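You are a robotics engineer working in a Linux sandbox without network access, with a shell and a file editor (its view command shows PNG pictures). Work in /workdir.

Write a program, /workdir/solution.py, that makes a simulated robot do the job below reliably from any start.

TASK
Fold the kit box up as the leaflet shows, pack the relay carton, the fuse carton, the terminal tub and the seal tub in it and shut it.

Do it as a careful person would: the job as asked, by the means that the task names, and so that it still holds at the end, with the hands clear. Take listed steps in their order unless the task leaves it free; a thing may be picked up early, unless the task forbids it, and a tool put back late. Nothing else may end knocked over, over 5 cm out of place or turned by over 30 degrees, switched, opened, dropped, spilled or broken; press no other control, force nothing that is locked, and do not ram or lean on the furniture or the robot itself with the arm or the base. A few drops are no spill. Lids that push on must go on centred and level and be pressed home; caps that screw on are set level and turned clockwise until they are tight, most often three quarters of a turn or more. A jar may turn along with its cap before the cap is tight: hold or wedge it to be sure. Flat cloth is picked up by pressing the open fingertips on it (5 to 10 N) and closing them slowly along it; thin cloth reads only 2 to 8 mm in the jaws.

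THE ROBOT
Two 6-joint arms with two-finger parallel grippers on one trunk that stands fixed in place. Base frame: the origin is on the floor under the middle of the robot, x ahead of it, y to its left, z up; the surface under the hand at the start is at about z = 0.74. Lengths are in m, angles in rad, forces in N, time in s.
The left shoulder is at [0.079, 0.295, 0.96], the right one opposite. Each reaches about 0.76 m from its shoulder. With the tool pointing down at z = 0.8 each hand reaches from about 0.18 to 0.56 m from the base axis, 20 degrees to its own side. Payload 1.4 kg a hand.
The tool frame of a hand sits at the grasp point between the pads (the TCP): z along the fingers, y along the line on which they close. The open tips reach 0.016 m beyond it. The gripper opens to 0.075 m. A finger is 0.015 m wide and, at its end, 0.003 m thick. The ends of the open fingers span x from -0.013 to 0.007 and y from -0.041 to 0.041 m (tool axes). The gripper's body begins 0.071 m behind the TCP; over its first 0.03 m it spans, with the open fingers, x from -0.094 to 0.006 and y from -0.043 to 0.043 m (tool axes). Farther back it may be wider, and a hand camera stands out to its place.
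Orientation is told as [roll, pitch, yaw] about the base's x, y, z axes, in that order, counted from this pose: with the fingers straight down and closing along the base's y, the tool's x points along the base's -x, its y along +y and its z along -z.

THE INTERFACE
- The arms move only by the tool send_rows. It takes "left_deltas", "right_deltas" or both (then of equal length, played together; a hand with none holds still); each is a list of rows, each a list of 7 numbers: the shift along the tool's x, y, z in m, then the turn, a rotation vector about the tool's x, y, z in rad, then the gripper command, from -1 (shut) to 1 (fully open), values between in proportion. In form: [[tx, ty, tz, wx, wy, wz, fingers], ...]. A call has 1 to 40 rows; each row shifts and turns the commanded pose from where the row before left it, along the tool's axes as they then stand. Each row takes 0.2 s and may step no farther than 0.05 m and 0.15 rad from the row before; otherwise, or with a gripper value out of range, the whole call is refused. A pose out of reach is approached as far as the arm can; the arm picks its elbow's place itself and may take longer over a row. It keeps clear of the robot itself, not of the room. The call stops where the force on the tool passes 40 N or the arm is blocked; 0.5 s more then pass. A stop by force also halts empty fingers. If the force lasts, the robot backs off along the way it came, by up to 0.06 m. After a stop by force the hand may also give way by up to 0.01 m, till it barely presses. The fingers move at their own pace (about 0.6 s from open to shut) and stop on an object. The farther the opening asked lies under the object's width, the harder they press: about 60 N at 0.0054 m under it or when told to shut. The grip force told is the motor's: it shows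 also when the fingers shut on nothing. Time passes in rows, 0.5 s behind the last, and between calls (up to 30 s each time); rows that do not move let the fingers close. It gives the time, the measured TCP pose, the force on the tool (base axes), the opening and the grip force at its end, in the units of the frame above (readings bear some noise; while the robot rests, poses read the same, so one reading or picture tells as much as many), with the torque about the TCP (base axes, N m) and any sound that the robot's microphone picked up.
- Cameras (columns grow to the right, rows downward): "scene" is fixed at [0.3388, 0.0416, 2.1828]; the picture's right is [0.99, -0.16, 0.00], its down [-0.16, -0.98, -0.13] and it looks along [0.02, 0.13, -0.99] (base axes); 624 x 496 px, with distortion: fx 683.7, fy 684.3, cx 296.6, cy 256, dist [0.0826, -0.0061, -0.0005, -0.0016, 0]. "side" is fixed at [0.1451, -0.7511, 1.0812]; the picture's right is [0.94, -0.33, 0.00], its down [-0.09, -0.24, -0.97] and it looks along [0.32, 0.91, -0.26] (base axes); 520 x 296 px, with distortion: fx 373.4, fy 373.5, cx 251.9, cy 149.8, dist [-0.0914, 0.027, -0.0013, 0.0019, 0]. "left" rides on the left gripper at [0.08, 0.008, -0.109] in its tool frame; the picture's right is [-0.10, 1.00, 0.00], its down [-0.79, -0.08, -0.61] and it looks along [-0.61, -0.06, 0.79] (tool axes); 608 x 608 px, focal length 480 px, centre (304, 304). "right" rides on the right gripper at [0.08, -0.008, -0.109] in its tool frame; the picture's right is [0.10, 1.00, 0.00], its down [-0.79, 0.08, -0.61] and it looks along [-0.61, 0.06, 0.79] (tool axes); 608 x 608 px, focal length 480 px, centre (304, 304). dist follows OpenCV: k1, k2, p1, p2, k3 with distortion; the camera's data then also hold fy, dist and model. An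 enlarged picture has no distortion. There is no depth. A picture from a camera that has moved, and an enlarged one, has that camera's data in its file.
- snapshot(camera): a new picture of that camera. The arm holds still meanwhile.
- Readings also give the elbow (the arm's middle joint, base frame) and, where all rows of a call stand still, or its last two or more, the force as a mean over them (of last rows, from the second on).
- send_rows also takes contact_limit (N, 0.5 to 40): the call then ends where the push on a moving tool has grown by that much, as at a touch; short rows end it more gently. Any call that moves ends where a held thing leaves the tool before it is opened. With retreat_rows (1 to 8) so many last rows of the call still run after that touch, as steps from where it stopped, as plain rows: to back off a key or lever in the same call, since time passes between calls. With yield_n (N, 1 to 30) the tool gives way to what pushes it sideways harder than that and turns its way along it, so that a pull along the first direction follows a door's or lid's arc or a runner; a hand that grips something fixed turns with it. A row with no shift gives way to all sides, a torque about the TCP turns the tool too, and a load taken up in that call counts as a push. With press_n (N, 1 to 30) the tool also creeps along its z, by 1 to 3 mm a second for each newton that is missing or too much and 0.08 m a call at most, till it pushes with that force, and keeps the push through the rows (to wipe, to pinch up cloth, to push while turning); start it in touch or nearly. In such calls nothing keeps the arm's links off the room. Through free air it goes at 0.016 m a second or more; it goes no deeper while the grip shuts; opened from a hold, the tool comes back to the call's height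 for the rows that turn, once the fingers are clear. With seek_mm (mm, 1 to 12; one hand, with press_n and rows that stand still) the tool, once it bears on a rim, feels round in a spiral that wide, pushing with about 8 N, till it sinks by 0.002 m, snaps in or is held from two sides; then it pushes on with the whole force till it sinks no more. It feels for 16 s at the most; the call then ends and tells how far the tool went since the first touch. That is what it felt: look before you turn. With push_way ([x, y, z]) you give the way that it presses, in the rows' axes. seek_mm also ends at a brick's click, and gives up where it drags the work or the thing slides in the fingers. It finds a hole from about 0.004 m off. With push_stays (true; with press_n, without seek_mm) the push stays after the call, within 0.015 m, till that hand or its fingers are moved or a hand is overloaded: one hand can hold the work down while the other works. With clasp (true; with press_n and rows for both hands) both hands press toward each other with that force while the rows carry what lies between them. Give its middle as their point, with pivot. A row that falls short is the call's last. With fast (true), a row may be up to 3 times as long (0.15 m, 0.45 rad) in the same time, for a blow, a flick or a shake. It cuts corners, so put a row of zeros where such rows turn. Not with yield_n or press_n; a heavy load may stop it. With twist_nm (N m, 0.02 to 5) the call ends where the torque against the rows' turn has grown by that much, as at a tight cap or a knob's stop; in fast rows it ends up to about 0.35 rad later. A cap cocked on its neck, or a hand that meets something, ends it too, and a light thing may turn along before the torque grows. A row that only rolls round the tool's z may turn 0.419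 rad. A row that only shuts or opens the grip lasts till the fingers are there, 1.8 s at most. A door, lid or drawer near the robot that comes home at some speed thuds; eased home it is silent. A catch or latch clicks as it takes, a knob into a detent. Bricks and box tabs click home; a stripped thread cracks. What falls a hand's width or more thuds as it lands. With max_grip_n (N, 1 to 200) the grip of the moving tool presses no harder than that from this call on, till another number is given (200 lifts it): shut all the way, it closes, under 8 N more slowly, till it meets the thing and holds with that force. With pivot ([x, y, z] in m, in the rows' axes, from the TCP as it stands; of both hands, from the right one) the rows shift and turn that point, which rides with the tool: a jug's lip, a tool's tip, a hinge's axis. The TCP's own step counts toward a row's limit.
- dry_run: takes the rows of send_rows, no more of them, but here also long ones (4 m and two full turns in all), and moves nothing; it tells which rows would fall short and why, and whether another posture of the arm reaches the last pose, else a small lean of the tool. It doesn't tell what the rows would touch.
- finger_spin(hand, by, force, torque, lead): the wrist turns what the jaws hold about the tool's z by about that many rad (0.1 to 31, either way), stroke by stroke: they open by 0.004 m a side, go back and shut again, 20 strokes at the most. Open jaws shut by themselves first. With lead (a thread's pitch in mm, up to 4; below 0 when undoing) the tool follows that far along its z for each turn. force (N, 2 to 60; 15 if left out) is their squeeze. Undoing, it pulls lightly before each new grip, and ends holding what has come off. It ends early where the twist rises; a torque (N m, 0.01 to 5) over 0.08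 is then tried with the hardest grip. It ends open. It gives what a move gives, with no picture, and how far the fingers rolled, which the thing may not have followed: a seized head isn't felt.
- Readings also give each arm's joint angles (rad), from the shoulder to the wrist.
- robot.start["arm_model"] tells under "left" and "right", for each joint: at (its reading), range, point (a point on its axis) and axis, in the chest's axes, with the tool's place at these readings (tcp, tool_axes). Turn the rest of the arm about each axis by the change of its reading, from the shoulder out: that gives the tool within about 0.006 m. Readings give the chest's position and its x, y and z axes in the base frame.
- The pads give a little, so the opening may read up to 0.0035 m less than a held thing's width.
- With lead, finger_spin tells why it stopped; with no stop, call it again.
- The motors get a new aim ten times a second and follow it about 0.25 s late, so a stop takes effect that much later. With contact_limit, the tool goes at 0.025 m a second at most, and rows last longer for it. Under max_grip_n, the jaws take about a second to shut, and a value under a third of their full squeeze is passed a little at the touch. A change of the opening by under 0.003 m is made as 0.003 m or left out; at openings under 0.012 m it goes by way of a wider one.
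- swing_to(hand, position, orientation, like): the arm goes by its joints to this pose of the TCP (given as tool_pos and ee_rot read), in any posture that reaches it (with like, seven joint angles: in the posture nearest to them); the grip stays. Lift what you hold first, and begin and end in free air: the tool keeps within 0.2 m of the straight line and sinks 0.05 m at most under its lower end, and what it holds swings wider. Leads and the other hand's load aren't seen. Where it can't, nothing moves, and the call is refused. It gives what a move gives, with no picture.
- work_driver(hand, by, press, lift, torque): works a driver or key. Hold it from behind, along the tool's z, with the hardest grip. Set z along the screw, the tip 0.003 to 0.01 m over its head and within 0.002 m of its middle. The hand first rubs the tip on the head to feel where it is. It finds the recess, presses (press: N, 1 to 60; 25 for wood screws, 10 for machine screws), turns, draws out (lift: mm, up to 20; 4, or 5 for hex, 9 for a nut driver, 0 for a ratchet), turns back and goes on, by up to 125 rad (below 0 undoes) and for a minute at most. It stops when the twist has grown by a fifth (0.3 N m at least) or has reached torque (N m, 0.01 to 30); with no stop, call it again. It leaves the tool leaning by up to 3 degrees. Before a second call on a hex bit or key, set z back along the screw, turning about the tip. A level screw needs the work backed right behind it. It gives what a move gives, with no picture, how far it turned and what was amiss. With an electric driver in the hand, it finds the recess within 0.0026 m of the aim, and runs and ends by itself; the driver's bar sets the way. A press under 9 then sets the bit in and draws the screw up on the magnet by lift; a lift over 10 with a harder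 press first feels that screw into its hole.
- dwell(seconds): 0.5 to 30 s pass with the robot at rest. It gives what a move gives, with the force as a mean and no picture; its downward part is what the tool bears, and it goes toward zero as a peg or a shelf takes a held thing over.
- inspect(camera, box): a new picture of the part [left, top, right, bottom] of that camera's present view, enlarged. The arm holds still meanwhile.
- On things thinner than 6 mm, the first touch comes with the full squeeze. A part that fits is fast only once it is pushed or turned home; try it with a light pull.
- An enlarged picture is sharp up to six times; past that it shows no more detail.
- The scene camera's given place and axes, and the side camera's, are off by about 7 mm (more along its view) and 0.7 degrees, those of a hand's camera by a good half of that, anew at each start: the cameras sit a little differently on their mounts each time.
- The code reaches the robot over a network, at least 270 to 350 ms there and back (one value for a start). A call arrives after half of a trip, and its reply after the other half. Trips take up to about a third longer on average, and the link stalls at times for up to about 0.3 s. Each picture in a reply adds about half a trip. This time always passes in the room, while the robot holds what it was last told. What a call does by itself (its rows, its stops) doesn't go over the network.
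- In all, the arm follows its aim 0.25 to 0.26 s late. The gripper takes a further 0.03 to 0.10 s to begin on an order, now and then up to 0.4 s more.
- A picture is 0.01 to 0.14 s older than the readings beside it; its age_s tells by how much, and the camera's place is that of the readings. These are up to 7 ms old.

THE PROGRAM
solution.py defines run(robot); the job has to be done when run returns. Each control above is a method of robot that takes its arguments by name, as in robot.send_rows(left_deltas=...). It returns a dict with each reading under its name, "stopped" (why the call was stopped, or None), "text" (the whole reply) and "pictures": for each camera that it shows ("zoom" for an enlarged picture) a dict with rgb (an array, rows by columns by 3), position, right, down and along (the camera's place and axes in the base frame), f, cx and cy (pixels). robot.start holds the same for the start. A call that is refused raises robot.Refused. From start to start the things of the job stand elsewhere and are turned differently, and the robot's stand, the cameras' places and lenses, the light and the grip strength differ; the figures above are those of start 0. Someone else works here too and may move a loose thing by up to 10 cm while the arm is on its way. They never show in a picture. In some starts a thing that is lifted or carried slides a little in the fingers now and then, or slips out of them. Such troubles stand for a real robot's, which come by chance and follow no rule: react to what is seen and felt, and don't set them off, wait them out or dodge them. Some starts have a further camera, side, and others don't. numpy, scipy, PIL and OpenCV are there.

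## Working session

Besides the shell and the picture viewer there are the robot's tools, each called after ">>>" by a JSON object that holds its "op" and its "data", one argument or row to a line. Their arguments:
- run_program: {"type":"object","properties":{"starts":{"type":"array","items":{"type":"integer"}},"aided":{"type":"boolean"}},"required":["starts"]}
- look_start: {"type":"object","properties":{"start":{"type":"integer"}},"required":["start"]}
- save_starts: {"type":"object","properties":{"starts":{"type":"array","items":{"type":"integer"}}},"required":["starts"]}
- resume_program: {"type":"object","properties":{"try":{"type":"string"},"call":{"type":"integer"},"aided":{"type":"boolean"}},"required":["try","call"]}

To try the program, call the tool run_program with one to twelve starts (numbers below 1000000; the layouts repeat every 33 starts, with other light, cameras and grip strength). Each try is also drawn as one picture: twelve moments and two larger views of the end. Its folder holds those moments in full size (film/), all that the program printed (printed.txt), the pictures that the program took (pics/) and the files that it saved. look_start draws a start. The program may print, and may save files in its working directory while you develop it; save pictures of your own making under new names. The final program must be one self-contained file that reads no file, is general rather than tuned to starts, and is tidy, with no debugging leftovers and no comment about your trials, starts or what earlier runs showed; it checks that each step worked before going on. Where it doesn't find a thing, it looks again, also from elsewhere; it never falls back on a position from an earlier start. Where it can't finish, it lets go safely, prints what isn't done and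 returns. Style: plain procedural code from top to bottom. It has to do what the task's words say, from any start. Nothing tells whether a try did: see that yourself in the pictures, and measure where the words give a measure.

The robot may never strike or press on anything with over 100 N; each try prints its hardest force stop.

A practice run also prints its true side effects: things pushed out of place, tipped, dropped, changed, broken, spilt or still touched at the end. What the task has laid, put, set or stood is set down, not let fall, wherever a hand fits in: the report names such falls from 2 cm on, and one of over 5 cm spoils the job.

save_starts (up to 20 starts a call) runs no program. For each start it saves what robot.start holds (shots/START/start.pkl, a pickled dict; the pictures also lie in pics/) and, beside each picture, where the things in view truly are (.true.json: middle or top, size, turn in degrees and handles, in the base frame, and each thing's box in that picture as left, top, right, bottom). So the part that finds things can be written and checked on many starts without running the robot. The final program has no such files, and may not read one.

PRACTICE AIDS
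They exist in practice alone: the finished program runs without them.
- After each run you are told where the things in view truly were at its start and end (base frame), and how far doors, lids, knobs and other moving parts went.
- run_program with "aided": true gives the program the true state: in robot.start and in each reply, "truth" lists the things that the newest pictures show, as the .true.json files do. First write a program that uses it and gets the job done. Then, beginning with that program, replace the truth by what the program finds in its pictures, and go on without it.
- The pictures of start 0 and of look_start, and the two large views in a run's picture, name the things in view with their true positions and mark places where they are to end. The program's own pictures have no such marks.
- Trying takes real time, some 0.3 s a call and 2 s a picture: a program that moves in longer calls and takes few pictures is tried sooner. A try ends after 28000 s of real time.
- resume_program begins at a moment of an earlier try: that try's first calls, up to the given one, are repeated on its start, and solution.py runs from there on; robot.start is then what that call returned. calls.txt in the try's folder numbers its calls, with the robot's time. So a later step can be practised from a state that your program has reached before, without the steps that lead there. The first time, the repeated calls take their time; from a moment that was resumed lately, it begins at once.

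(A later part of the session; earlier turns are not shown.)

```bash
cd /workdir; cat dev/steps.py
```

```text
import core
from core import *

SIGN = {'left': -1, 'right': 1}
OTHER = {'left': 'right', 'right': 'left'}
UP = np.array([0, 0, 1.0])


def sin(degrees):
    return np.sin(degrees * DEG)


def cos(degrees):
    return np.cos(degrees * DEG)


def step(hand, place, stance, width=0, pad=None, force=(0, 0, 0)):
    """A step in the box's axes (mm, degrees, N) as told for the right hand; the left hand's is its mirror image.

    With pad (a bearing), the place is not the middle between the tips but the tip of the finger on that side.
    """
    R = attitude(*stance)
    aside = 0 if pad is None else np.sign(R[:, 1] @ [cos(pad), sin(pad), 0]) * width / 2
    place = np.array(place) - aside * R[:, 1]
    mirror = np.diag([SIGN[hand], 1, 1])
    return Step(at(*mirror @ place, mirror @ R @ np.diag([1, SIGN[hand], 1])), width, rz(S.x[5]) @ mirror @ force)


def wait(seconds):
    note(S.robot.dwell(seconds=seconds))
    core.trace('wait')


def hold_floor(hand, x, y, press=16, stance=(-90, 0, 28), check=True):
    high = max(18, (present(hand).pose[2, 3] - TABLE) / MM)
    follow({hand: [step(hand, (x, y, z), stance) for z in (high, 18)]})
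    if check:
        look(hand)
    follow({hand: [step(hand, (x, y, 3), stance, force=(0, 0, -f)) for f in (0, press)]}, 0.04)


def lift_hand(hand, z=85):
    M, width, _ = present(hand)
    follow({hand: [Step(M, width), Step(shifted(M, UP * max(TABLE + z * MM - M[2, 3], 0)), width)]})


def stand_by(hand):
    lift_hand(hand)
    follow({hand: [step(hand, (170, 0, 85), (-90, 0, 15))]})


def edge_point(radius, angle, bite, lean):
    """Distance out and height of a fingertip whose pad bears on the edge of a flap (mm)."""
    slope = min(lean, 90 - angle)
    return (radius * cos(angle) + 1.5 * sin(angle) - bite * sin(slope),
            1.5 + radius * sin(angle) - 1.5 * cos(angle) - bite * cos(slope))


def reached(hand):
    """Where the fingertips are, in the terms of step()."""
    return (inv(at(0, 0, 0, np.eye(3))) @ core.tip(hand))[:3, 3] / MM * [SIGN[hand], 1, 1]


def prise_side(hand, grip=13):
    def P(x, z, force=(0, 0, 0)):
        return step(hand, (x, 0, z), (-90, 0, 6), 36, 0, force)
    follow({hand: [P(140, 70), P(137, 9)]})
    look(hand)
    follow({hand: [P(135, 0, (0, 0, -4)), P(129, 0, (-grip, 0, -4))]}, 0.03, rest=2)
    for z in range(15, 40, 3):
        follow({hand: [P(129, z, (-grip, 0, 0))]}, 0.02, rest=0)
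        if reached(hand)[2] > 22:
            break
    x, _, z = reached(hand) + [18, 0, 0]
    follow({hand: [P(x, z), P(x, 62), P(142, 62), P(142, 9)]}, 0.1)


def push_side(hand):
    def P(angle, push):
        lean = np.interp(angle, (20, 90, 150), (25, 15, 5))
        out, z = edge_point(43, angle, np.interp(angle, (5, 60, 110), (3, 7, 10)), lean)
        rise = min(lean, 90 - angle)
        return step(hand, (86.5 + out, 0, max(z, 0)), (-90, 0, lean), 36, 0, (-push * cos(rise), 0, push * sin(rise)))
    follow({hand: [step(hand, (x, 0, 0), (-90, 0, 25), 36, 0, (-f, 0, -3)) for x, f in ((139, 0), (129, 7))]}, 0.03, rest=2)
    follow({hand: [P(a, np.interp(a, (20, 45, 70, 120, 135, 150), (8, 4, 3, 3, 5, 9))) for a in range(10, 151, 10)]}, 0.035)
    wait(25)
    back = [P(a, 0) for a in range(135, 65, -15)]
    follow({hand: back + [step(hand, (108, 0, 70), (-90, 0, 15), 36, 0)]}, 0.05)
    expect(hand[0] + 'side', 85, 6)


def turn_ear(hand, end, last=132):
    """Swing the front (end -1) or back (end 1) ear inward."""
    def P(angle, z=22, push=0):
        c, s = cos(angle), sin(angle)
        stance = (min(90 - angle, 45), 10, 18) if end < 0 else (-90, -40, 20)
        return step(hand, (90 - 36 * s + 6 * c, end * (63.2 + 36 * c + 6 * s), z), stance, force=(-push * c, -push * end * s, 0))
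    follow({hand: [P(-25, 80), P(-25)]})
    look(hand)
    follow({hand: [P(angle, push=1) for angle in np.linspace(0, last, 10)]}, 0.04)
    wait(10)
    follow({hand: [P(last - 30), P(last - 60), P(last - 65, 80)]}, 0.06)
    expect(hand[0] + ('fe' if end < 0 else 'be'), 82, 8)


def walls_and_ears():
    hold_floor('left', 34, 0, 20)
    prise_side('right')
    push_side('right')
    stand_by('left')
    hold_floor('right', 34, 0, 20)
    prise_side('left')
    push_side('left')
    turn_ear('left', 1)
    turn_ear('left', -1)
    stand_by('left')
    stand_by('right')
    hold_floor('left', 34, 0)
    turn_ear('right', 1)
    turn_ear('right', -1)


def stance2(camera, sideways, back):
    """A stance from a lean to the hand's own side and a lean toward the front of the box."""
    return camera, np.arctan2(-back, sideways) / DEG, np.hypot(sideways, back)


def prise_front(hand, grip=9):
    def P(y, z, force=(0, 0, 0), lean=25, x=12):
        return step(hand, (x, y, z + 1.5), stance2(0, 15, lean), 24, -90, force)
    follow({hand: [P(-165, 60, lean=10, x=130), P(-168, 30, lean=10), P(-164, 8, lean=10)]})
    look(hand)
    follow({hand: [P(-162, 0, (0, 0, -4), 10), P(-156, 0, (0, grip, -4), 10)]}, 0.03, rest=2)
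    follow({hand: [P(-156, 0, (0, grip, 0), 10), P(-154, 18, (0, grip, 1), 10)]}, 0.03, rest=10)
    follow({hand: [P(-155, 10, (0, 4, 0), 10), P(-156, 5, (0, 1, 0), 10), P(-159, 4, lean=10), P(-168, 5, lean=10)]}, 0.02)
    follow({hand: [P(-164, 0, (0, 0, -3)), P(-156, 0, (0, 6, -3))]}, 0.03, rest=2)
    follow({hand: [P(y, z, (0, f, 2.5)) for y, z, f in ((-153, 18, 6), (-146, 32, 5), (-134, 46, 4), (-118, 60, 3))]}, 0.03, rest=5)
    follow({hand: [P(-134, 46), P(-152, 30), P(-170, 20)]}, 0.03)
    expect('front', 18, 6)


def hold_side(hand, press=18):
    """Pinch a side wall, set it upright and press the box down by it."""
    def P(x, z, width, lean, push=(0, 0, 0)):
        return step(hand, (x, -3, z), stance2(-90, lean, -11), width, force=push)
    follow({hand: [P(104, 85, 40, 10), P(94, 25, 40, 10)]})
    look(hand)
    follow({hand: [P(86.5, 10, 24, 0), P(86.5, 4, 0, 0), P(86.5, 3, 0, 0, (-2, 0, -press))]}, 0.03, rest=2)
    expect(hand[0] + 'side', 90, 2)


def roll_point(front, top, inner, bite, lean):
    """Where a fingertip bears on the outside of the inner wall near its edge, and the slope of that contact."""
    angles = np.cumsum([front, top, inner])
    slope = min(lean, 90 - angles[2])
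    y = -66.5 - cos(angles) @ [43, 6.9, 39.8] - 1.5 * sin(angles[2]) + bite * sin(slope)
    z = 1.5 + sin(angles) @ [43, 6.9, 39.8] - 1.5 * cos(angles[2]) - bite * cos(slope)
    return y, z, slope


ROLL = [  # front, top, inner, lean, opening, push
    (8, 0, 0, 25, 0, 0), (16, 4, 3, 25, 0, 5), (28, 7, 6, 25, 0, 4), (42, 7, 6, 25, 0, 3), (58, 6, 5, 22, 0, 2.5),
    (75, 6, 5, 18, 14, 2.5), (90, 8, 7, 12, 24, 3), (92, 18, 14, 8, 32, 7), (92, 42, 10, 4, 36, 5), (92, 66, 9, 0, 38, 5),
    (91, 85, 12, 0, 38, 8), (91, 92, 25, 0, 35, 11), (90, 92, 45, 0, 30, 7), (90, 92, 62, 0, 24, 3), (90, 90, 75, 0, 18, 1)]


def roll_front(hand, first=0, last=99):
    path = []
    for front, top, inner, lean, width, push in ROLL[first:last]:
        y, z, slope = roll_point(front, top, inner, 13, lean - 10)
        path.append(step(hand, (26, y - 3 * max(cos(slope), 0), max(z, 3)), stance2(0, 30 - 0.5 * lean, lean), width, 90,
                         (0, push * cos(slope), push * sin(slope))))
    follow({hand: path}, 0.04)


def on_blank(name, place, **folds):
    """A point of a panel (mm, as told on the flat blank) and the panel's axes, in the box's axes, at these folds."""
    angles = S.x[FOLDS].copy()
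    for key, degrees in folds.items():
        angles[NAMES.index(key) - 1] = degrees * DEG
    F = panel_frames(frame(p=(0, 0, CARD / 2)), angles)[NAMES.index(name)]
    return apply(F, np.array(place) * MM) / MM, F[:3, :3]


def posed(hand, place, R, width, force=(0, 0, 0)):
    mirror = np.diag([SIGN[hand], 1, 1])
    return Step(at(*mirror @ place, mirror @ R @ np.diag([1, SIGN[hand], 1])), width, rz(S.x[5]) @ mirror @ force)


def pinch(hand, name, place, bearing, camera, width, back_off=0, force=(0, 0, 0), **folds):
    """A step with the jaws about a panel's faces, the fingers pointing along a bearing of the flat blank."""
    point, axes = on_blank(name, (*place, 0), **folds)
    z = np.array([cos(bearing), sin(bearing), 0])
    x = camera * np.cross(UP, z)
    R = axes @ np.stack([x, np.cross(z, x), z], 1)
    return posed(hand, point - back_off * R[:, 2], R, width, force)


def shift_box(hand, x, y, yaw, rise):
    """Carry the pinched box to another place on the bench, ending this high (mm)."""
    grip = inv(at(0, 0, 0, np.eye(3))) @ present(hand).pose
    S.x[0], S.x[1], S.x[5] = x, y, yaw * DEG
    follow({hand: [Step(at(0, 0, rise, np.eye(3)) @ grip, 0)]}, 0.05, 0.3)


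def raise_lid(x, y, yaw):
    def wall(z, width):
        return step('left', (87, 20, z), stance2(-90, 0, 8), width)

    def under(back, lid, out=0, push=0):
        angle = back + lid
        point, _ = on_blank('lid', (96 + out, np.interp(angle, (30, 90), (168, 196)), -1.5), back=back, lid=lid)
        point += [0, 7 * sin(angle), -18 * max(cos(angle), 0)]
        point[2] = max(point[2], 2)
        return step('right', point, stance2(-90, 52, 12), 0, force=(0, -push * sin(angle), push * cos(angle)))
    follow({'left': [wall(85, 30), wall(55, 30)]})
    look('left')
    follow({'left': [wall(22, 30)]}, 0.08)
    set_grip('left', 0)
    follow({'left': [wall(57, 0)]}, 0.05)
    shift_box('left', x, y, yaw, 0)
    beside = under(0, 0, 45)
    follow({'right': [beside._replace(pose=shifted(beside.pose, UP * 0.08)), beside, under(0, 0)]}, 0.1)
    follow({'left': [wall(26, 0)]}, 0.05)
    set_grip('left', 30)
    follow({'left': [wall(70, 30)]})
    hold_floor('left', 32, -12, 18, stance2(20, 26, 14), False)
    follow({'right': [under(b, 5, 0, f) for b, f in ((10, 3), (20, 3), (35, 2), (50, 1.5), (65, 1.5), (80, 1.5), (92, 2))]}, 0.05)
    follow({'right': [under(91, a, 0, f) for a, f in ((15, 4), (28, 4), (40, 3))]}, 0.05)
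    wait(10)
    follow({'right': [under(b, a) for b, a in ((75, 30), (60, 24), (45, 15))] + [under(42, 12, 45)]}, 0.06)
    expect('back', 48, 6)
    expect('lid', 20, 6)


def sloped(slope):
    """The folds of back wall and lid when the lid is drawn from its rest to this slope."""
    extra = slope - fold('back') - fold('lid')
    return {'back': fold('back') + 0.6 * extra, 'lid': fold('lid') + 0.4 * extra}


def take_lid(hand, name, place, bearing, upright=86):
    """Put the open jaws about a panel of the leaning lid, draw the lid upright with them and shut them."""
    def P(slope, width, back_off=0):
        there, held = (pinch(hand, name, place, bearing, 1, width, **sloped(s), **{name: 0}).pose for s in (slope, upright))
        R = rz(-SIGN[hand] * 0.45 * (upright - slope) * DEG) @ held[:3, :3]
        return Step(frame(R, there[:3, 3] - back_off * MM * R[:, 2]), width)
    leaning = fold('back') + fold('lid')
    follow({hand: [P(leaning - 2, 60, 55)]})
    look(hand)
    follow({hand: [P(leaning - 2, 60), P((leaning + upright) / 2, 44), P(upright, 16)]}, 0.07)
    set_grip(hand, 0)


def twist_flap(hand, last=114):
    def P(flap, slope, width=0, back_off=0):
        return pinch(hand, 'flap', (50, 251), 210, 1, width, back_off, **sloped(slope), flap=flap)
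    take_lid(hand, 'flap', (50, 251), 210)
    follow({hand: [P(a, np.interp(a, (0, 20, 114), (86, 80, 54))) for a in np.linspace(0, last, 12)]}, 0.05, 0.4)
    wait(10)
    follow({hand: [P(last * 0.8, 60), P(last * 0.58, 68)]}, 0.05, 0.4)
    set_grip(hand, 24)
    follow({hand: [P(last * 0.58, 68, 24, 50)]}, 0.06)
    expect('flap', 0.58 * last, 8)
    expect('back', fold('back'), 6)
    expect('lid', fold('lid'), 6)


def twist_wings(last=113):
    def P(hand, wing, slope=86, width=0, back_off=0):
        return pinch(hand, 'rwing', (100, 178), 202, 1, width, back_off, **sloped(slope), rwing=wing)

    def both(pairs, **options):
        follow({hand: [P(hand, pair[k], **options) for pair in pairs] for k, hand in enumerate(HANDS)}, 0.05, 0.4)
    take_lid('right', 'rwing', (100, 178), 202)
    lift_hand('left')
    follow({'left': [step('left', (170, 0, 100), (-60, 0, 40)), P('left', 0, 86, 50, 55)]})
    follow({'left': [P('left', 0, 86, 50), P('left', 0, 86, 16)]}, 0.07)
    set_grip('left', 0)
    both([(a, a) for a in (15, 30, 45)] + [(45, a) for a in np.linspace(60, last, 4)])
    wait(10)
    both([(60, 95), (78, 78), (95, 60), (last, 48)])
    wait(10)
    both([(95, 56), (80, 62), (64, 64)], slope=74)
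    both([(64, 64)], slope=72, width=24)
    both([(64, 64)], slope=72, width=24, back_off=45)
    for name in ('lwing', 'rwing'):
        expect(name, 62, 8)
    expect('back', fold('back') - 3, 6)
    expect('lid', fold('lid'), 6)


def hem_wing(hand, gap=18, seconds=10):
    """Slide the jaws over the lid's edge from the side, so that they lay the wing over against the lid."""
    def P(x, front, width, push=0, drawn=0):
        point, _ = on_blank('lid', (x, 174, front - width / 2), **sloped(fold('back') + fold('lid') + drawn))
        there = posed(hand, point, np.eye(3), width, (-push, 0, 0))
        return there._replace(pose=frame(pinch(hand, 'lid', (0, 0), 202, 1, 0, **sloped(76)).pose[:3, :3], there.pose[:3, 3]))
    follow({hand: [P(135, 21, 32)]}, 0.1)
    look(hand)
    follow({hand: [P(102, 21, 32), P(94, 21, 32, 0, 1), P(87, 21, 32, 2, 8)]}, 0.03)
    follow({hand: [P(80, 21, 32, 4, 8), P(68, 22, 29, 5, 7)]}, 0.03)
    follow({hand: [P(56, 24, 26, 5, 10)]}, 0.03, rest=2)
    follow({hand: [P(55, gap - 1.5, gap, 3, 12)]}, 0.03)
    wait(seconds)
    follow({hand: [P(55, 28, 32, 0, 8), P(80, 26, 34, 0, 3), P(135, 24, 34)]}, 0.05)
    expect(hand[0] + 'wing', 85, 10)
    expect('back', fold('back'), 4)
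    expect('lid', fold('lid'), 4)


def hold_tray(hand):
    hold_floor(hand, 32, -12, 18, stance2(20, 26, 14), False)
```

```bash
cd /workdir; cat dev/dbg.py dev/exp.py dev/fake.py dev/clash.py tools/reh.py tools/last.sh; sed -n 394,414p dev/core.py; cat solution.py
```

```text
"""development wrapper: logging, overlays, checkpoints"""
import pickle,os,time,json,sys
import core
from core import *
np.set_printoptions(precision=1,suppress=True,linewidth=190)
TRUE={'rside':'right side','lside':'left side','rfe':'right front ear','lfe':'left front ear','rbe':'right back ear','lbe':'left back ear','front':'front wall','top':'wall top','inner':'inner wall','back':'back wall','lid':'lid','rwing':'right lid wing','lwing':'left lid wing','flap':'lid flap'}
D=types.SimpleNamespace(strict=True,n=0,truth={},seen={},f=None,t0=time.time())
def log(*a):
    if D.f is None: D.f=open('log.txt','a')
    print('[%d]'%D.n,*a,file=D.f); D.f.flush()
class Wrap:
    def __init__(s,r): s.r=r; s.start=r.start; s.Refused=r.Refused; s.see(r.start)
    def see(s,r):
        D.seen={t['name']:t for t in r.get('truth',[])} or D.seen; D.truth.update(D.seen)
    def __getattr__(s,k):
        def f(**kw):
            D.n+=1
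            r=getattr(s.r,k)(**kw); s.see(r)
            if r.get('stopped'): log('STOPPED',r['stopped'])
            ex=[l for l in r['text'].split('\n') if not l.startswith(('clock','left_','right_','chest','left joints','right joints'))]
            if ex and k not in('inspect','snapshot','dry_run'): log('TEXT',str(ex)[:220])
            if k=='send_rows' and 'out of reach' in r['text'] and D.strict: raise SystemExit('short')
            return r
        return f
def tang(): return {n:D.seen['kit box '+m]['now'] for n,m in TRUE.items() if 'kit box '+m in D.seen}
def tbox():
    b=D.truth.get('kit box'); return (b['centre'],b['yaw'],b['tilt']) if b else None
def inbox(h): return inv(at(0,0,0,np.eye(3)))@tip(h)
def show(tag='',hands=HANDS):
    log(tag,*['%s %s F%s'%(h[0],inbox(h)[:3,3]*1000,np.array(S.now[h+'_wrist_force'])) for h in hands],' '.join('%s=%.0f'%kv for kv in tang().items() if abs(kv[1])>=1),tbox())
def overlay(camera,p,x=None,k=1,edges=True):
    x=S.x if x is None else x
    im=p['rgb'][:,:,::-1].copy(); C=camera_pose(camera,p,x); F=panel_frames(box_pose(x),x[FOLDS])
    if k!=1: im=cv2.resize(im,None,fx=k,fy=k,interpolation=cv2.INTER_CUBIC)
    for i,o in enumerate(OUTLINES):
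        P=apply(F[i],np.c_[o,np.zeros(len(o))])
        if ((P-C[:3,3])@C[:3,2]).min()>0.01: cv2.polylines(im,[np.round(((project(p,C,P)+0.5)*k-0.5)*16).astype(np.int32)],True,(0,255,255),1,cv2.LINE_AA,4)
    if edges:
        for u in card_edges(camera,p,C)[0]: im[int((u[1]+.5)*k),int((u[0]+.5)*k)]=(255,0,255)
    for h in HANDS:
        for s in(-1,1):
            u=project(p,C,apply(tip(h),[0.0055,s*(S.now[h+'_gripper_width']/2+.001),0])); cv2.circle(im,tuple(int(v) for v in np.clip((u+.5)*k,-999,9999)),2,(0,0,255),-1)
    return im
def state(): return {k:v for k,v in vars(S).items() if k!='robot'}
_absorb=core.absorb
def absorb_(camera,p,*a,**kw):
    os.makedirs('ov',exist_ok=True)
    st=state(); st['now']={k:v for k,v in S.now.items() if k!='pictures'}; st.pop('scene')
    pickle.dump((camera,p,a,kw,st,dict(D.seen)),open('ov/%03d.pkl'%D.n,'wb'))
    t0={h:inbox(h)[:3,3] for h in HANDS}; t=time.process_time()
    ok=_absorb(camera,p,*a,**kw); ta=tang()
    log('look',camera,ok,'fit %.2f n %d'%S.last_fit,'%.1fs'%(time.process_time()-t),'jump',*[(inbox(h)[:3,3]-t0[h])*1000 for h in HANDS if h==camera],'box',S.x[:2]*1000,'%.1f'%(S.x[5]/DEG),tboxs()," ".join('%s=%.0f~%.0f/%s'%(n,fold(n),S.P[5+NAMES.index(n),5+NAMES.index(n)]**.5/DEG,'%.0f'%ta[n] if n in ta else '?') for n in NAMES[1:] if abs(fold(n))>1.5 or abs(ta.get(n,0))>1.5))
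    cv2.imwrite('ov/%03d.jpg'%D.n,overlay(camera,p)); return ok
core.absorb=absorb=absorb_
_note=core.note
def note_(r):
    _note(r)
    if 'left_tool_pos' in r:
        with open('lag.pkl','ab') as f: pickle.dump((D.n,dict(S.aim),dict(S.q),{k:v for k,v in r.items() if k.startswith(('left_','right_','clock'))}),f)
core.note=note=note_
def save(name):
    pickle.dump((D.n,state(),D.truth),open('ck_%s.pkl'%name,'wb')); log('CHECKPOINT',name,'call',D.n,'clock',S.now['clock'],'real %.0f'%(time.time()-D.t0))
def load(robot,path):
    D.n,st,D.truth=pickle.load(open(path,'rb')); vars(S).update(st); S.robot=Wrap(robot)
    if 'grip' in st and 'width' not in st:
        S.width={h:(g+1)*37.5 for h,g in S.grip.items()}; S.goal={h:Step(M,S.width[h],st.get('push',{}).get(h,np.zeros(3))) for h,M in S.goal.items()}
def use_truth(doubt=1.0):
    for n,a in tang().items(): expect(n,a,doubt)
def lean_of(h):
    z=-inbox(h)[:3,2]; return np.array([np.arctan2(z[0],z[2]),np.arctan2(z[1],z[2])])/DEG
def status(hands=HANDS):
    B=inv(at(0,0,0,np.eye(3)))
    return ' '.join('%s%s e%s F%s w%.0f'%(h[0].upper(),inbox(h)[:3,3]*1000,(inbox(h)[:3,3]-(B@S.goal[h].pose)[:3,3])*1000 if h in S.goal else '',(rz(S.x[5]).T@np.array(S.now[h+'_wrist_force'])).round().astype(int),S.now[h+'_gripper_width']*1000) for h in hands)+' | '+' '.join('%s=%.0f'%kv for kv in tang().items() if abs(kv[1])>=1)+' '+tboxs()
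def tboxs():
    b=tbox(); return '(%.0f %.0f %.0f y%.0f t%.0f)'%(*(np.array(b[0])*1000),b[1],b[2]) if b else ''
_follow=core.follow
def follow_(paths,*a,**kw):
    r=_follow(paths,*a,**kw); log(sys._getframe(1).f_code.co_name,status(paths)); return r
core.follow=follow=follow_
def peek(tag=''):
    p=take_close(apply(box_pose(),[0,0.03,0.03]),0.2); cv2.imwrite('peek%03d.jpg'%D.n,p['rgb'][:,:,::-1]); log('peek',tag,status([]))

core.trace=lambda tag: log(tag,status([]),'t%.0f real %.0f'%(S.now['clock'],time.time()-D.t0))
from dbg import *
from steps import *
SG={'left':-1,'right':1}
def park(h): return Step(frame(DOWN,[0.30,-SG[h]*0.40,0.93]),75)
def margin(h,M):
    q=joints_for(h,M); bad=apart(fk(h,ik(h,M@inv(TIP))),M@inv(TIP))[0]
    return min((q-Q_LOW).min(),(Q_HIGH-q).min())-100*bad
def calibrate(robot):
    begin(Wrap(robot))
    follow({h:[park(h)] for h in HANDS},0.22)
    p=take('scene'); log('search',search_blank(p)); absorb('scene',p,8); look('scene',3)
    for h in HANDS:
        s=SG[h]
        for k,(x,y,z,cam,to,lean) in enumerate([(60,30,130,-60,-30,15),(60,10,110,-10,-90,10),(60,40,90,-100,0,25),(100,20,50,-80,0,35),(40,60,60,-50,-60,15)]):
            if s<0: x,cam,to=-x,-180-cam,180-to
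            M=at(x,y,z,attitude(cam,to,lean))
            log('margin %.2f'%margin(h,M))
            follow({h:[Step(M,75)]},0.2)
            p=take(h)
            if k<2: log('tips',absorb_fingertips(h,p),S.x[ARM[h]][LENS]*1000)
            absorb(h,p,30 if k==0 else 12,6)
        follow({h:[Step(shifted(M,[0,0,0.06]),75),park(h)]},0.22)
    save('cal')
"""offline rehearsal: replaces follow/look by geometric checks"""
import sys,core,clash
from core import *
np.set_printoptions(precision=0,suppress=True,linewidth=190)
F=types.SimpleNamespace(rows=[],verbose=True,gaps=True,ignore=set())
def setup(x=0.41,y=0.0,yaw=-90):
    start_estimate(); S.x[26:]=0; S.x[0],S.x[1],S.x[5]=x,y,yaw*DEG
    S.goal={'left':Step(frame(DOWN,[.3,.4,.9]),75),'right':Step(frame(DOWN,[.3,-.4,.9]),75)}; S.width={h:75 for h in HANDS}
    S.slack={h:np.zeros(6) for h in HANDS}; F.rows=[]
    S.robot=types.SimpleNamespace(dwell=lambda **k:{}); S.now={h+'_gripper_width':0.003 for h in HANDS}
def card_gap(A,N,skip=(),r=None):
    r=np.where(np.isin(N,('fore','wrist','nose')),0.032,0)
    Fr=panel_frames(box_pose(),S.x[FOLDS]); best=(9,'','')
    for i,o in enumerate(OUTLINES):
        if NAMES[i] in skip or (abs(Fr[i][2,2])>0.999 and apply(Fr[i],[*o[0],0])[2]<TABLE+.005): continue
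        L=apply(inv(Fr[i]),A); k=np.nonzero((abs(L[:,2])<0.05)&(L[:,:2]>o.min(0)-.05).all(1)&(L[:,:2]<o.max(0)+.05).all(1))[0]
        if not len(k): continue
        L=L[k]; d=np.where(within(o,L[:,:2]),abs(L[:,2]),cKDTree(RIM_POINT[RIM_PANEL==i]).query(L)[0])-CARD/2-r[k]; j=d.argmin(); best=min(best,(d[j],N[k[j]],NAMES[i]))
    return best
def follow(paths,speed=0,turn=0,rest=1,**o):
    n=max(map(len,paths.values())); jm=(9,);gp=(9,);mx=(9,);mz=(9,);cg=(9,'','',0)
    for k in range(n):
        new={h:p[min(k,len(p)-1)] for h,p in paths.items()}
        far=max(apart(S.goal[h].pose,v.pose)[0] for h,v in new.items())
        for s in ((0.33,.66,1) if far>0.04 else (1,)):
            M={h:between(S.goal[h].pose,new[h].pose,s) if h in new else S.goal[h].pose for h in HANDS}; q={h:ik(h,M[h]@inv(TIP)) for h in HANDS}
            W={h:S.goal[h].width+s*(new[h].width-S.goal[h].width) if h in new else S.goal[h].width for h in HANDS}
            for h in new:
                bad=apart(fk(h,q[h]),M[h]@inv(TIP))[0]; qq=q[h]+push_torques(h,q[h],new[h].force)/STIFFNESS
                m=np.minimum(qq-Q_LOW,Q_HIGH-qq); m[2]=min(m[2],qq[2]+1.33-0.25); jm=min(jm,(m.min()-bad*10,h[0]+str(m.argmin()+1),k))
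                if F.gaps:
                    A,N,r=clash.arm(h,q[h],W[h]); i=(A[:,0]-r+9*(A[:,2]-r>0.885)).argmin(); mx=min(mx,(A[i,0]-r[i],N[i]))
                    i=(A[:,2]+9*(N=='finger')).argmin(); mz=min(mz,(A[i,2]-TABLE,N[i]))
                    cg=min(cg,(*card_gap(A,N,F.ignore),k))
            if F.gaps:
                gp=min(gp,(*clash.gap(q['left'],W['left'],q['right'],W['right']),k))
                f={h:S.goal[h].force+s*(new.get(h,S.goal[h]).force-S.goal[h].force) for h in HANDS}
                if max(np.linalg.norm(v) for v in f.values())>1:
                    c={h:q[h]+push_torques(h,q[h],f[h])/STIFFNESS for h in HANDS}; g=clash.gap(c['left'],W['left'],c['right'],W['right']); gp=min(gp,(g[0],'CMD '+g[1],g[2],k))
        for h in new: S.goal[h]=new[h]
    name=sys._getframe(1).f_code.co_name; F.rows.append((name,jm,gp,mx,mz,cg))
    if F.verbose: line(name+' '+'+'.join(h[0] for h in paths),jm,gp,mx,mz,cg)
def line(name,jm,gp,mx,mz,cg):
    print('%-14s j %.2f %s@%d'%(name,*jm),*(['gap %.0f %s/%s@%d'%(gp[0]*1000,*gp[1:]),'x %.0f %s'%(mx[0]*1000,mx[1]),'z %.0f %s'%(mz[0]*1000,mz[1]),'card %.0f %s/%s@%d'%(cg[0]*1000,*cg[1:]) if cg[0]<0.03 else ''] if F.gaps else []))
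def summary():
    out={}
    for name,*r in F.rows: out[name]=[min(a,b) for a,b in zip(r,out.get(name,r))]
    for name,r in out.items(): line(name,*r)
def folds(**k):
    for n,a in k.items(): expect(n,a,1)
def ears(): folds(rside=72,lside=72,rfe=82,lfe=82,rbe=82,lbe=82)
def tray(): folds(rside=90,lside=90,rfe=90,lfe=90,rbe=82,lbe=82,front=90,top=90,inner=90)
core.follow=follow; core.look=lambda *a,**k:True; core.settle=lambda *a,**k:0; core.tip=lambda h:S.goal[h].pose; core.note=lambda r:None
def set_grip(h,w,**k): S.goal[h]=S.goal[h]._replace(width=w)
core.set_grip=set_grip
core.trace=lambda t:None
import steps
from steps import *
"""offline clearance model (dev only)"""
from core import *
from scipy.spatial import ConvexHull
from functools import lru_cache
def fill(part,step=0.006):
    h=ConvexHull(part,qhull_options='QJ'); out=[]
    for t in part[h.simplices]:
        n=int(max(np.linalg.norm(t-np.roll(t,1,0),axis=1))/step)+1
        a,b=np.meshgrid(np.arange(n+1),np.arange(n+1)); k=a+b<=n
        out.append(t[0]+np.outer(a[k]/n,t[1]-t[0])+np.outer(b[k]/n,t[2]-t[0]))
    P=np.vstack(out); return P[np.unique((P/step*1.5).round(),axis=0,return_index=True)[1]]
def lump(xs,ys,zs): return np.array([(x,y,z) for x in xs for y in ys for z in zs],float)*MM
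@lru_cache(None)
def cloud(w):
    parts=gripper_parts(w*MM)[3:]
    P=[fill(p,0.003) for p in parts]; names=['finger']*len(P)
    for n,p in (('body',lump((-100,6),(-43,43),(-68,-92))),('motor',lump((-73,-15),(-29,29),(-92,-200))),('stalk',lump((-15,70),(-8,8),(-120,-135))),('cam',lump((68,102),(-18,18),(-103,-138)))):
        P.append(fill(p)); names.append(n)
    return np.vstack(P),np.concatenate([[n]*len(p) for n,p in zip(names,P)])
def arm(h,q,w):
    M,pts,ax=links(h,q); P,N=cloud(round(w)); P=apply(M,P)
    s=np.linspace(0,1,25)[:,None]
    rods=np.vstack([pts[2]+s*(pts[3]-pts[2]),pts[3]+s[::3]*(pts[4]-pts[3]),pts[4]-s[::3]*ax[4]*0.068])
    return np.vstack([P,rods]),np.r_[N,['fore']*25,['wrist']*9,['nose']*9],np.r_[np.zeros(len(P)),[0.035]*25,[0.035]*18]
def gap(qL,wL,qR,wR):
    A,NA,rA=arm('left',qL,wL); B,NB,rB=arm('right',qR,wR); best=(9,)
    for k in (rB==0,rB>0):
        d,i=cKDTree(B[k]).query(A); d=d-rA-rB[k][i]-0.012*(rA>0)-0.012*(rB[k][i]>0); j=d.argmin(); best=min(best,(d[j],NA[j],NB[k][i[j]]))
    return best
import sys; sys.path.insert(0,'/workdir/dev')
from fake import *
setup(*map(float,sys.argv[2:5])); F.verbose=len(sys.argv)>5
exec(sys.argv[1])
if not F.verbose: summary()
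#!/bin/bash
d=$(ls -d /workdir/runs/* | tail -1); echo $d; sed -E "s/  */ /g; s/\[ /[/g; s/ \]/]/g; s/\.( |\])/\1/g; s/(${2:-zzz})=[-0-9~\/?]+ ?//g" $d/log.txt | cut -c1-${1:-200}
                cv2.polylines(mask, [hull], True, 1, int(2 + 0.004 * picture['f'] / depth.mean()))
    return mask > 0


def sample(image, points):
    return map_coordinates(image, [points[..., 1], points[..., 0]], order=1, mode='nearest')


def card_mask(red, blue, light):
    return (red > 0.06) & (red < 0.5) & (blue < -0.15) & (blue > -0.75) & (light > 0.25)


def card_edges(camera, picture, C):
    """Points, to a fraction of a pixel, where card meets bench, and the normals that point off the card."""
    image, red, blue, light = hues(camera, picture)
    card = card_mask(red, blue, light)
    warm = (cv2.GaussianBlur(red, (0, 0), 0.7) > 0).astype(np.uint8)
    ys, xs = np.nonzero(warm - cv2.erode(warm, np.array([[0, 1, 0], [1, 1, 1], [0, 1, 0]], np.uint8)))
    smooth = cv2.GaussianBlur(np.clip(red, -0.25, 0.25), (0, 0), 1.3)
    n = -unit(np.stack([cv2.Sobel(smooth, -1, 1, 0)[ys, xs], cv2.Sobel(smooth, -1, 0, 1)[ys, xs]], 1))
    u = np.stack([xs, ys], 1) + 0.5 * n
import sys; sys.path.insert(0,'/workdir/dev')
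from exp import *
def run(robot):
    load(robot,'/workdir/runs/041_start24/ck_wings.pkl')
    box_may_have_moved(0.003,0.02); look('scene',10)
    hold_tray('left'); hem_wing('right'); wait(1); peek()
    stand_by('left'); stand_by('right'); look('scene',10)
    save('hem1')
    hold_tray('right'); hem_wing('left')
    stand_by('left'); stand_by('right'); look('scene',10); peek()
    save('hem2')
```

```bash
cd /workdir; ls view runs runs/041_start24 runs/041_start24/pics runs/045_start24; nproc
```

```text
runs:
003_start1
004_start1
005_start1
006_start1
007_start1
008_start1
009_start24
010_start24
011_start24
012_start24
013_start24
014_start24
015_start24
016_start24
017_start24
018_start24
019_start24
020_start24
021_start24
022_start24
023_start24
024_start24
025_start24
026_start24
027_start24
028_start24
029_start24
030_start24
031_start24
032_start24
033_start24
034_start24
035_start24
036_start24
037_start24
038_start24
039_start24
040_start24
041_start24
042_start24
043_start24
044_start24
045_start24

runs/041_start24:
calls.txt
ck_flap.pkl
ck_raised.pkl
ck_wings.pkl
film
film.png
lag.pkl
log.txt
ov
peek168.jpg
peek179.jpg
peek199.jpg
pics
printed.txt
solution.py

runs/041_start24/pics:
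191_zoom.json
191_zoom.png
192_zoom.json
192_zoom.png
194_left.json
194_left.png
212_zoom.json
212_zoom.png
213_zoom.json
213_zoom.png
215_right.json
215_right.png
225_zoom.json
225_zoom.png
227_right.json
227_right.png
247_zoom.json
247_zoom.png

runs/045_start24:
calls.txt
ck_hem1.pkl
ck_hem2.pkl
film
film.png
lag.pkl
log.txt
ov
peek212.jpg
peek233.jpg
pics
printed.txt
solution.py

view:
a.jpg
a.png
b.png
leaf.png
plans.png
pnp.pkl
rect.png
sheet0.jpg
sheet1.jpg
sheet2.jpg
sheet3.jpg
2
```

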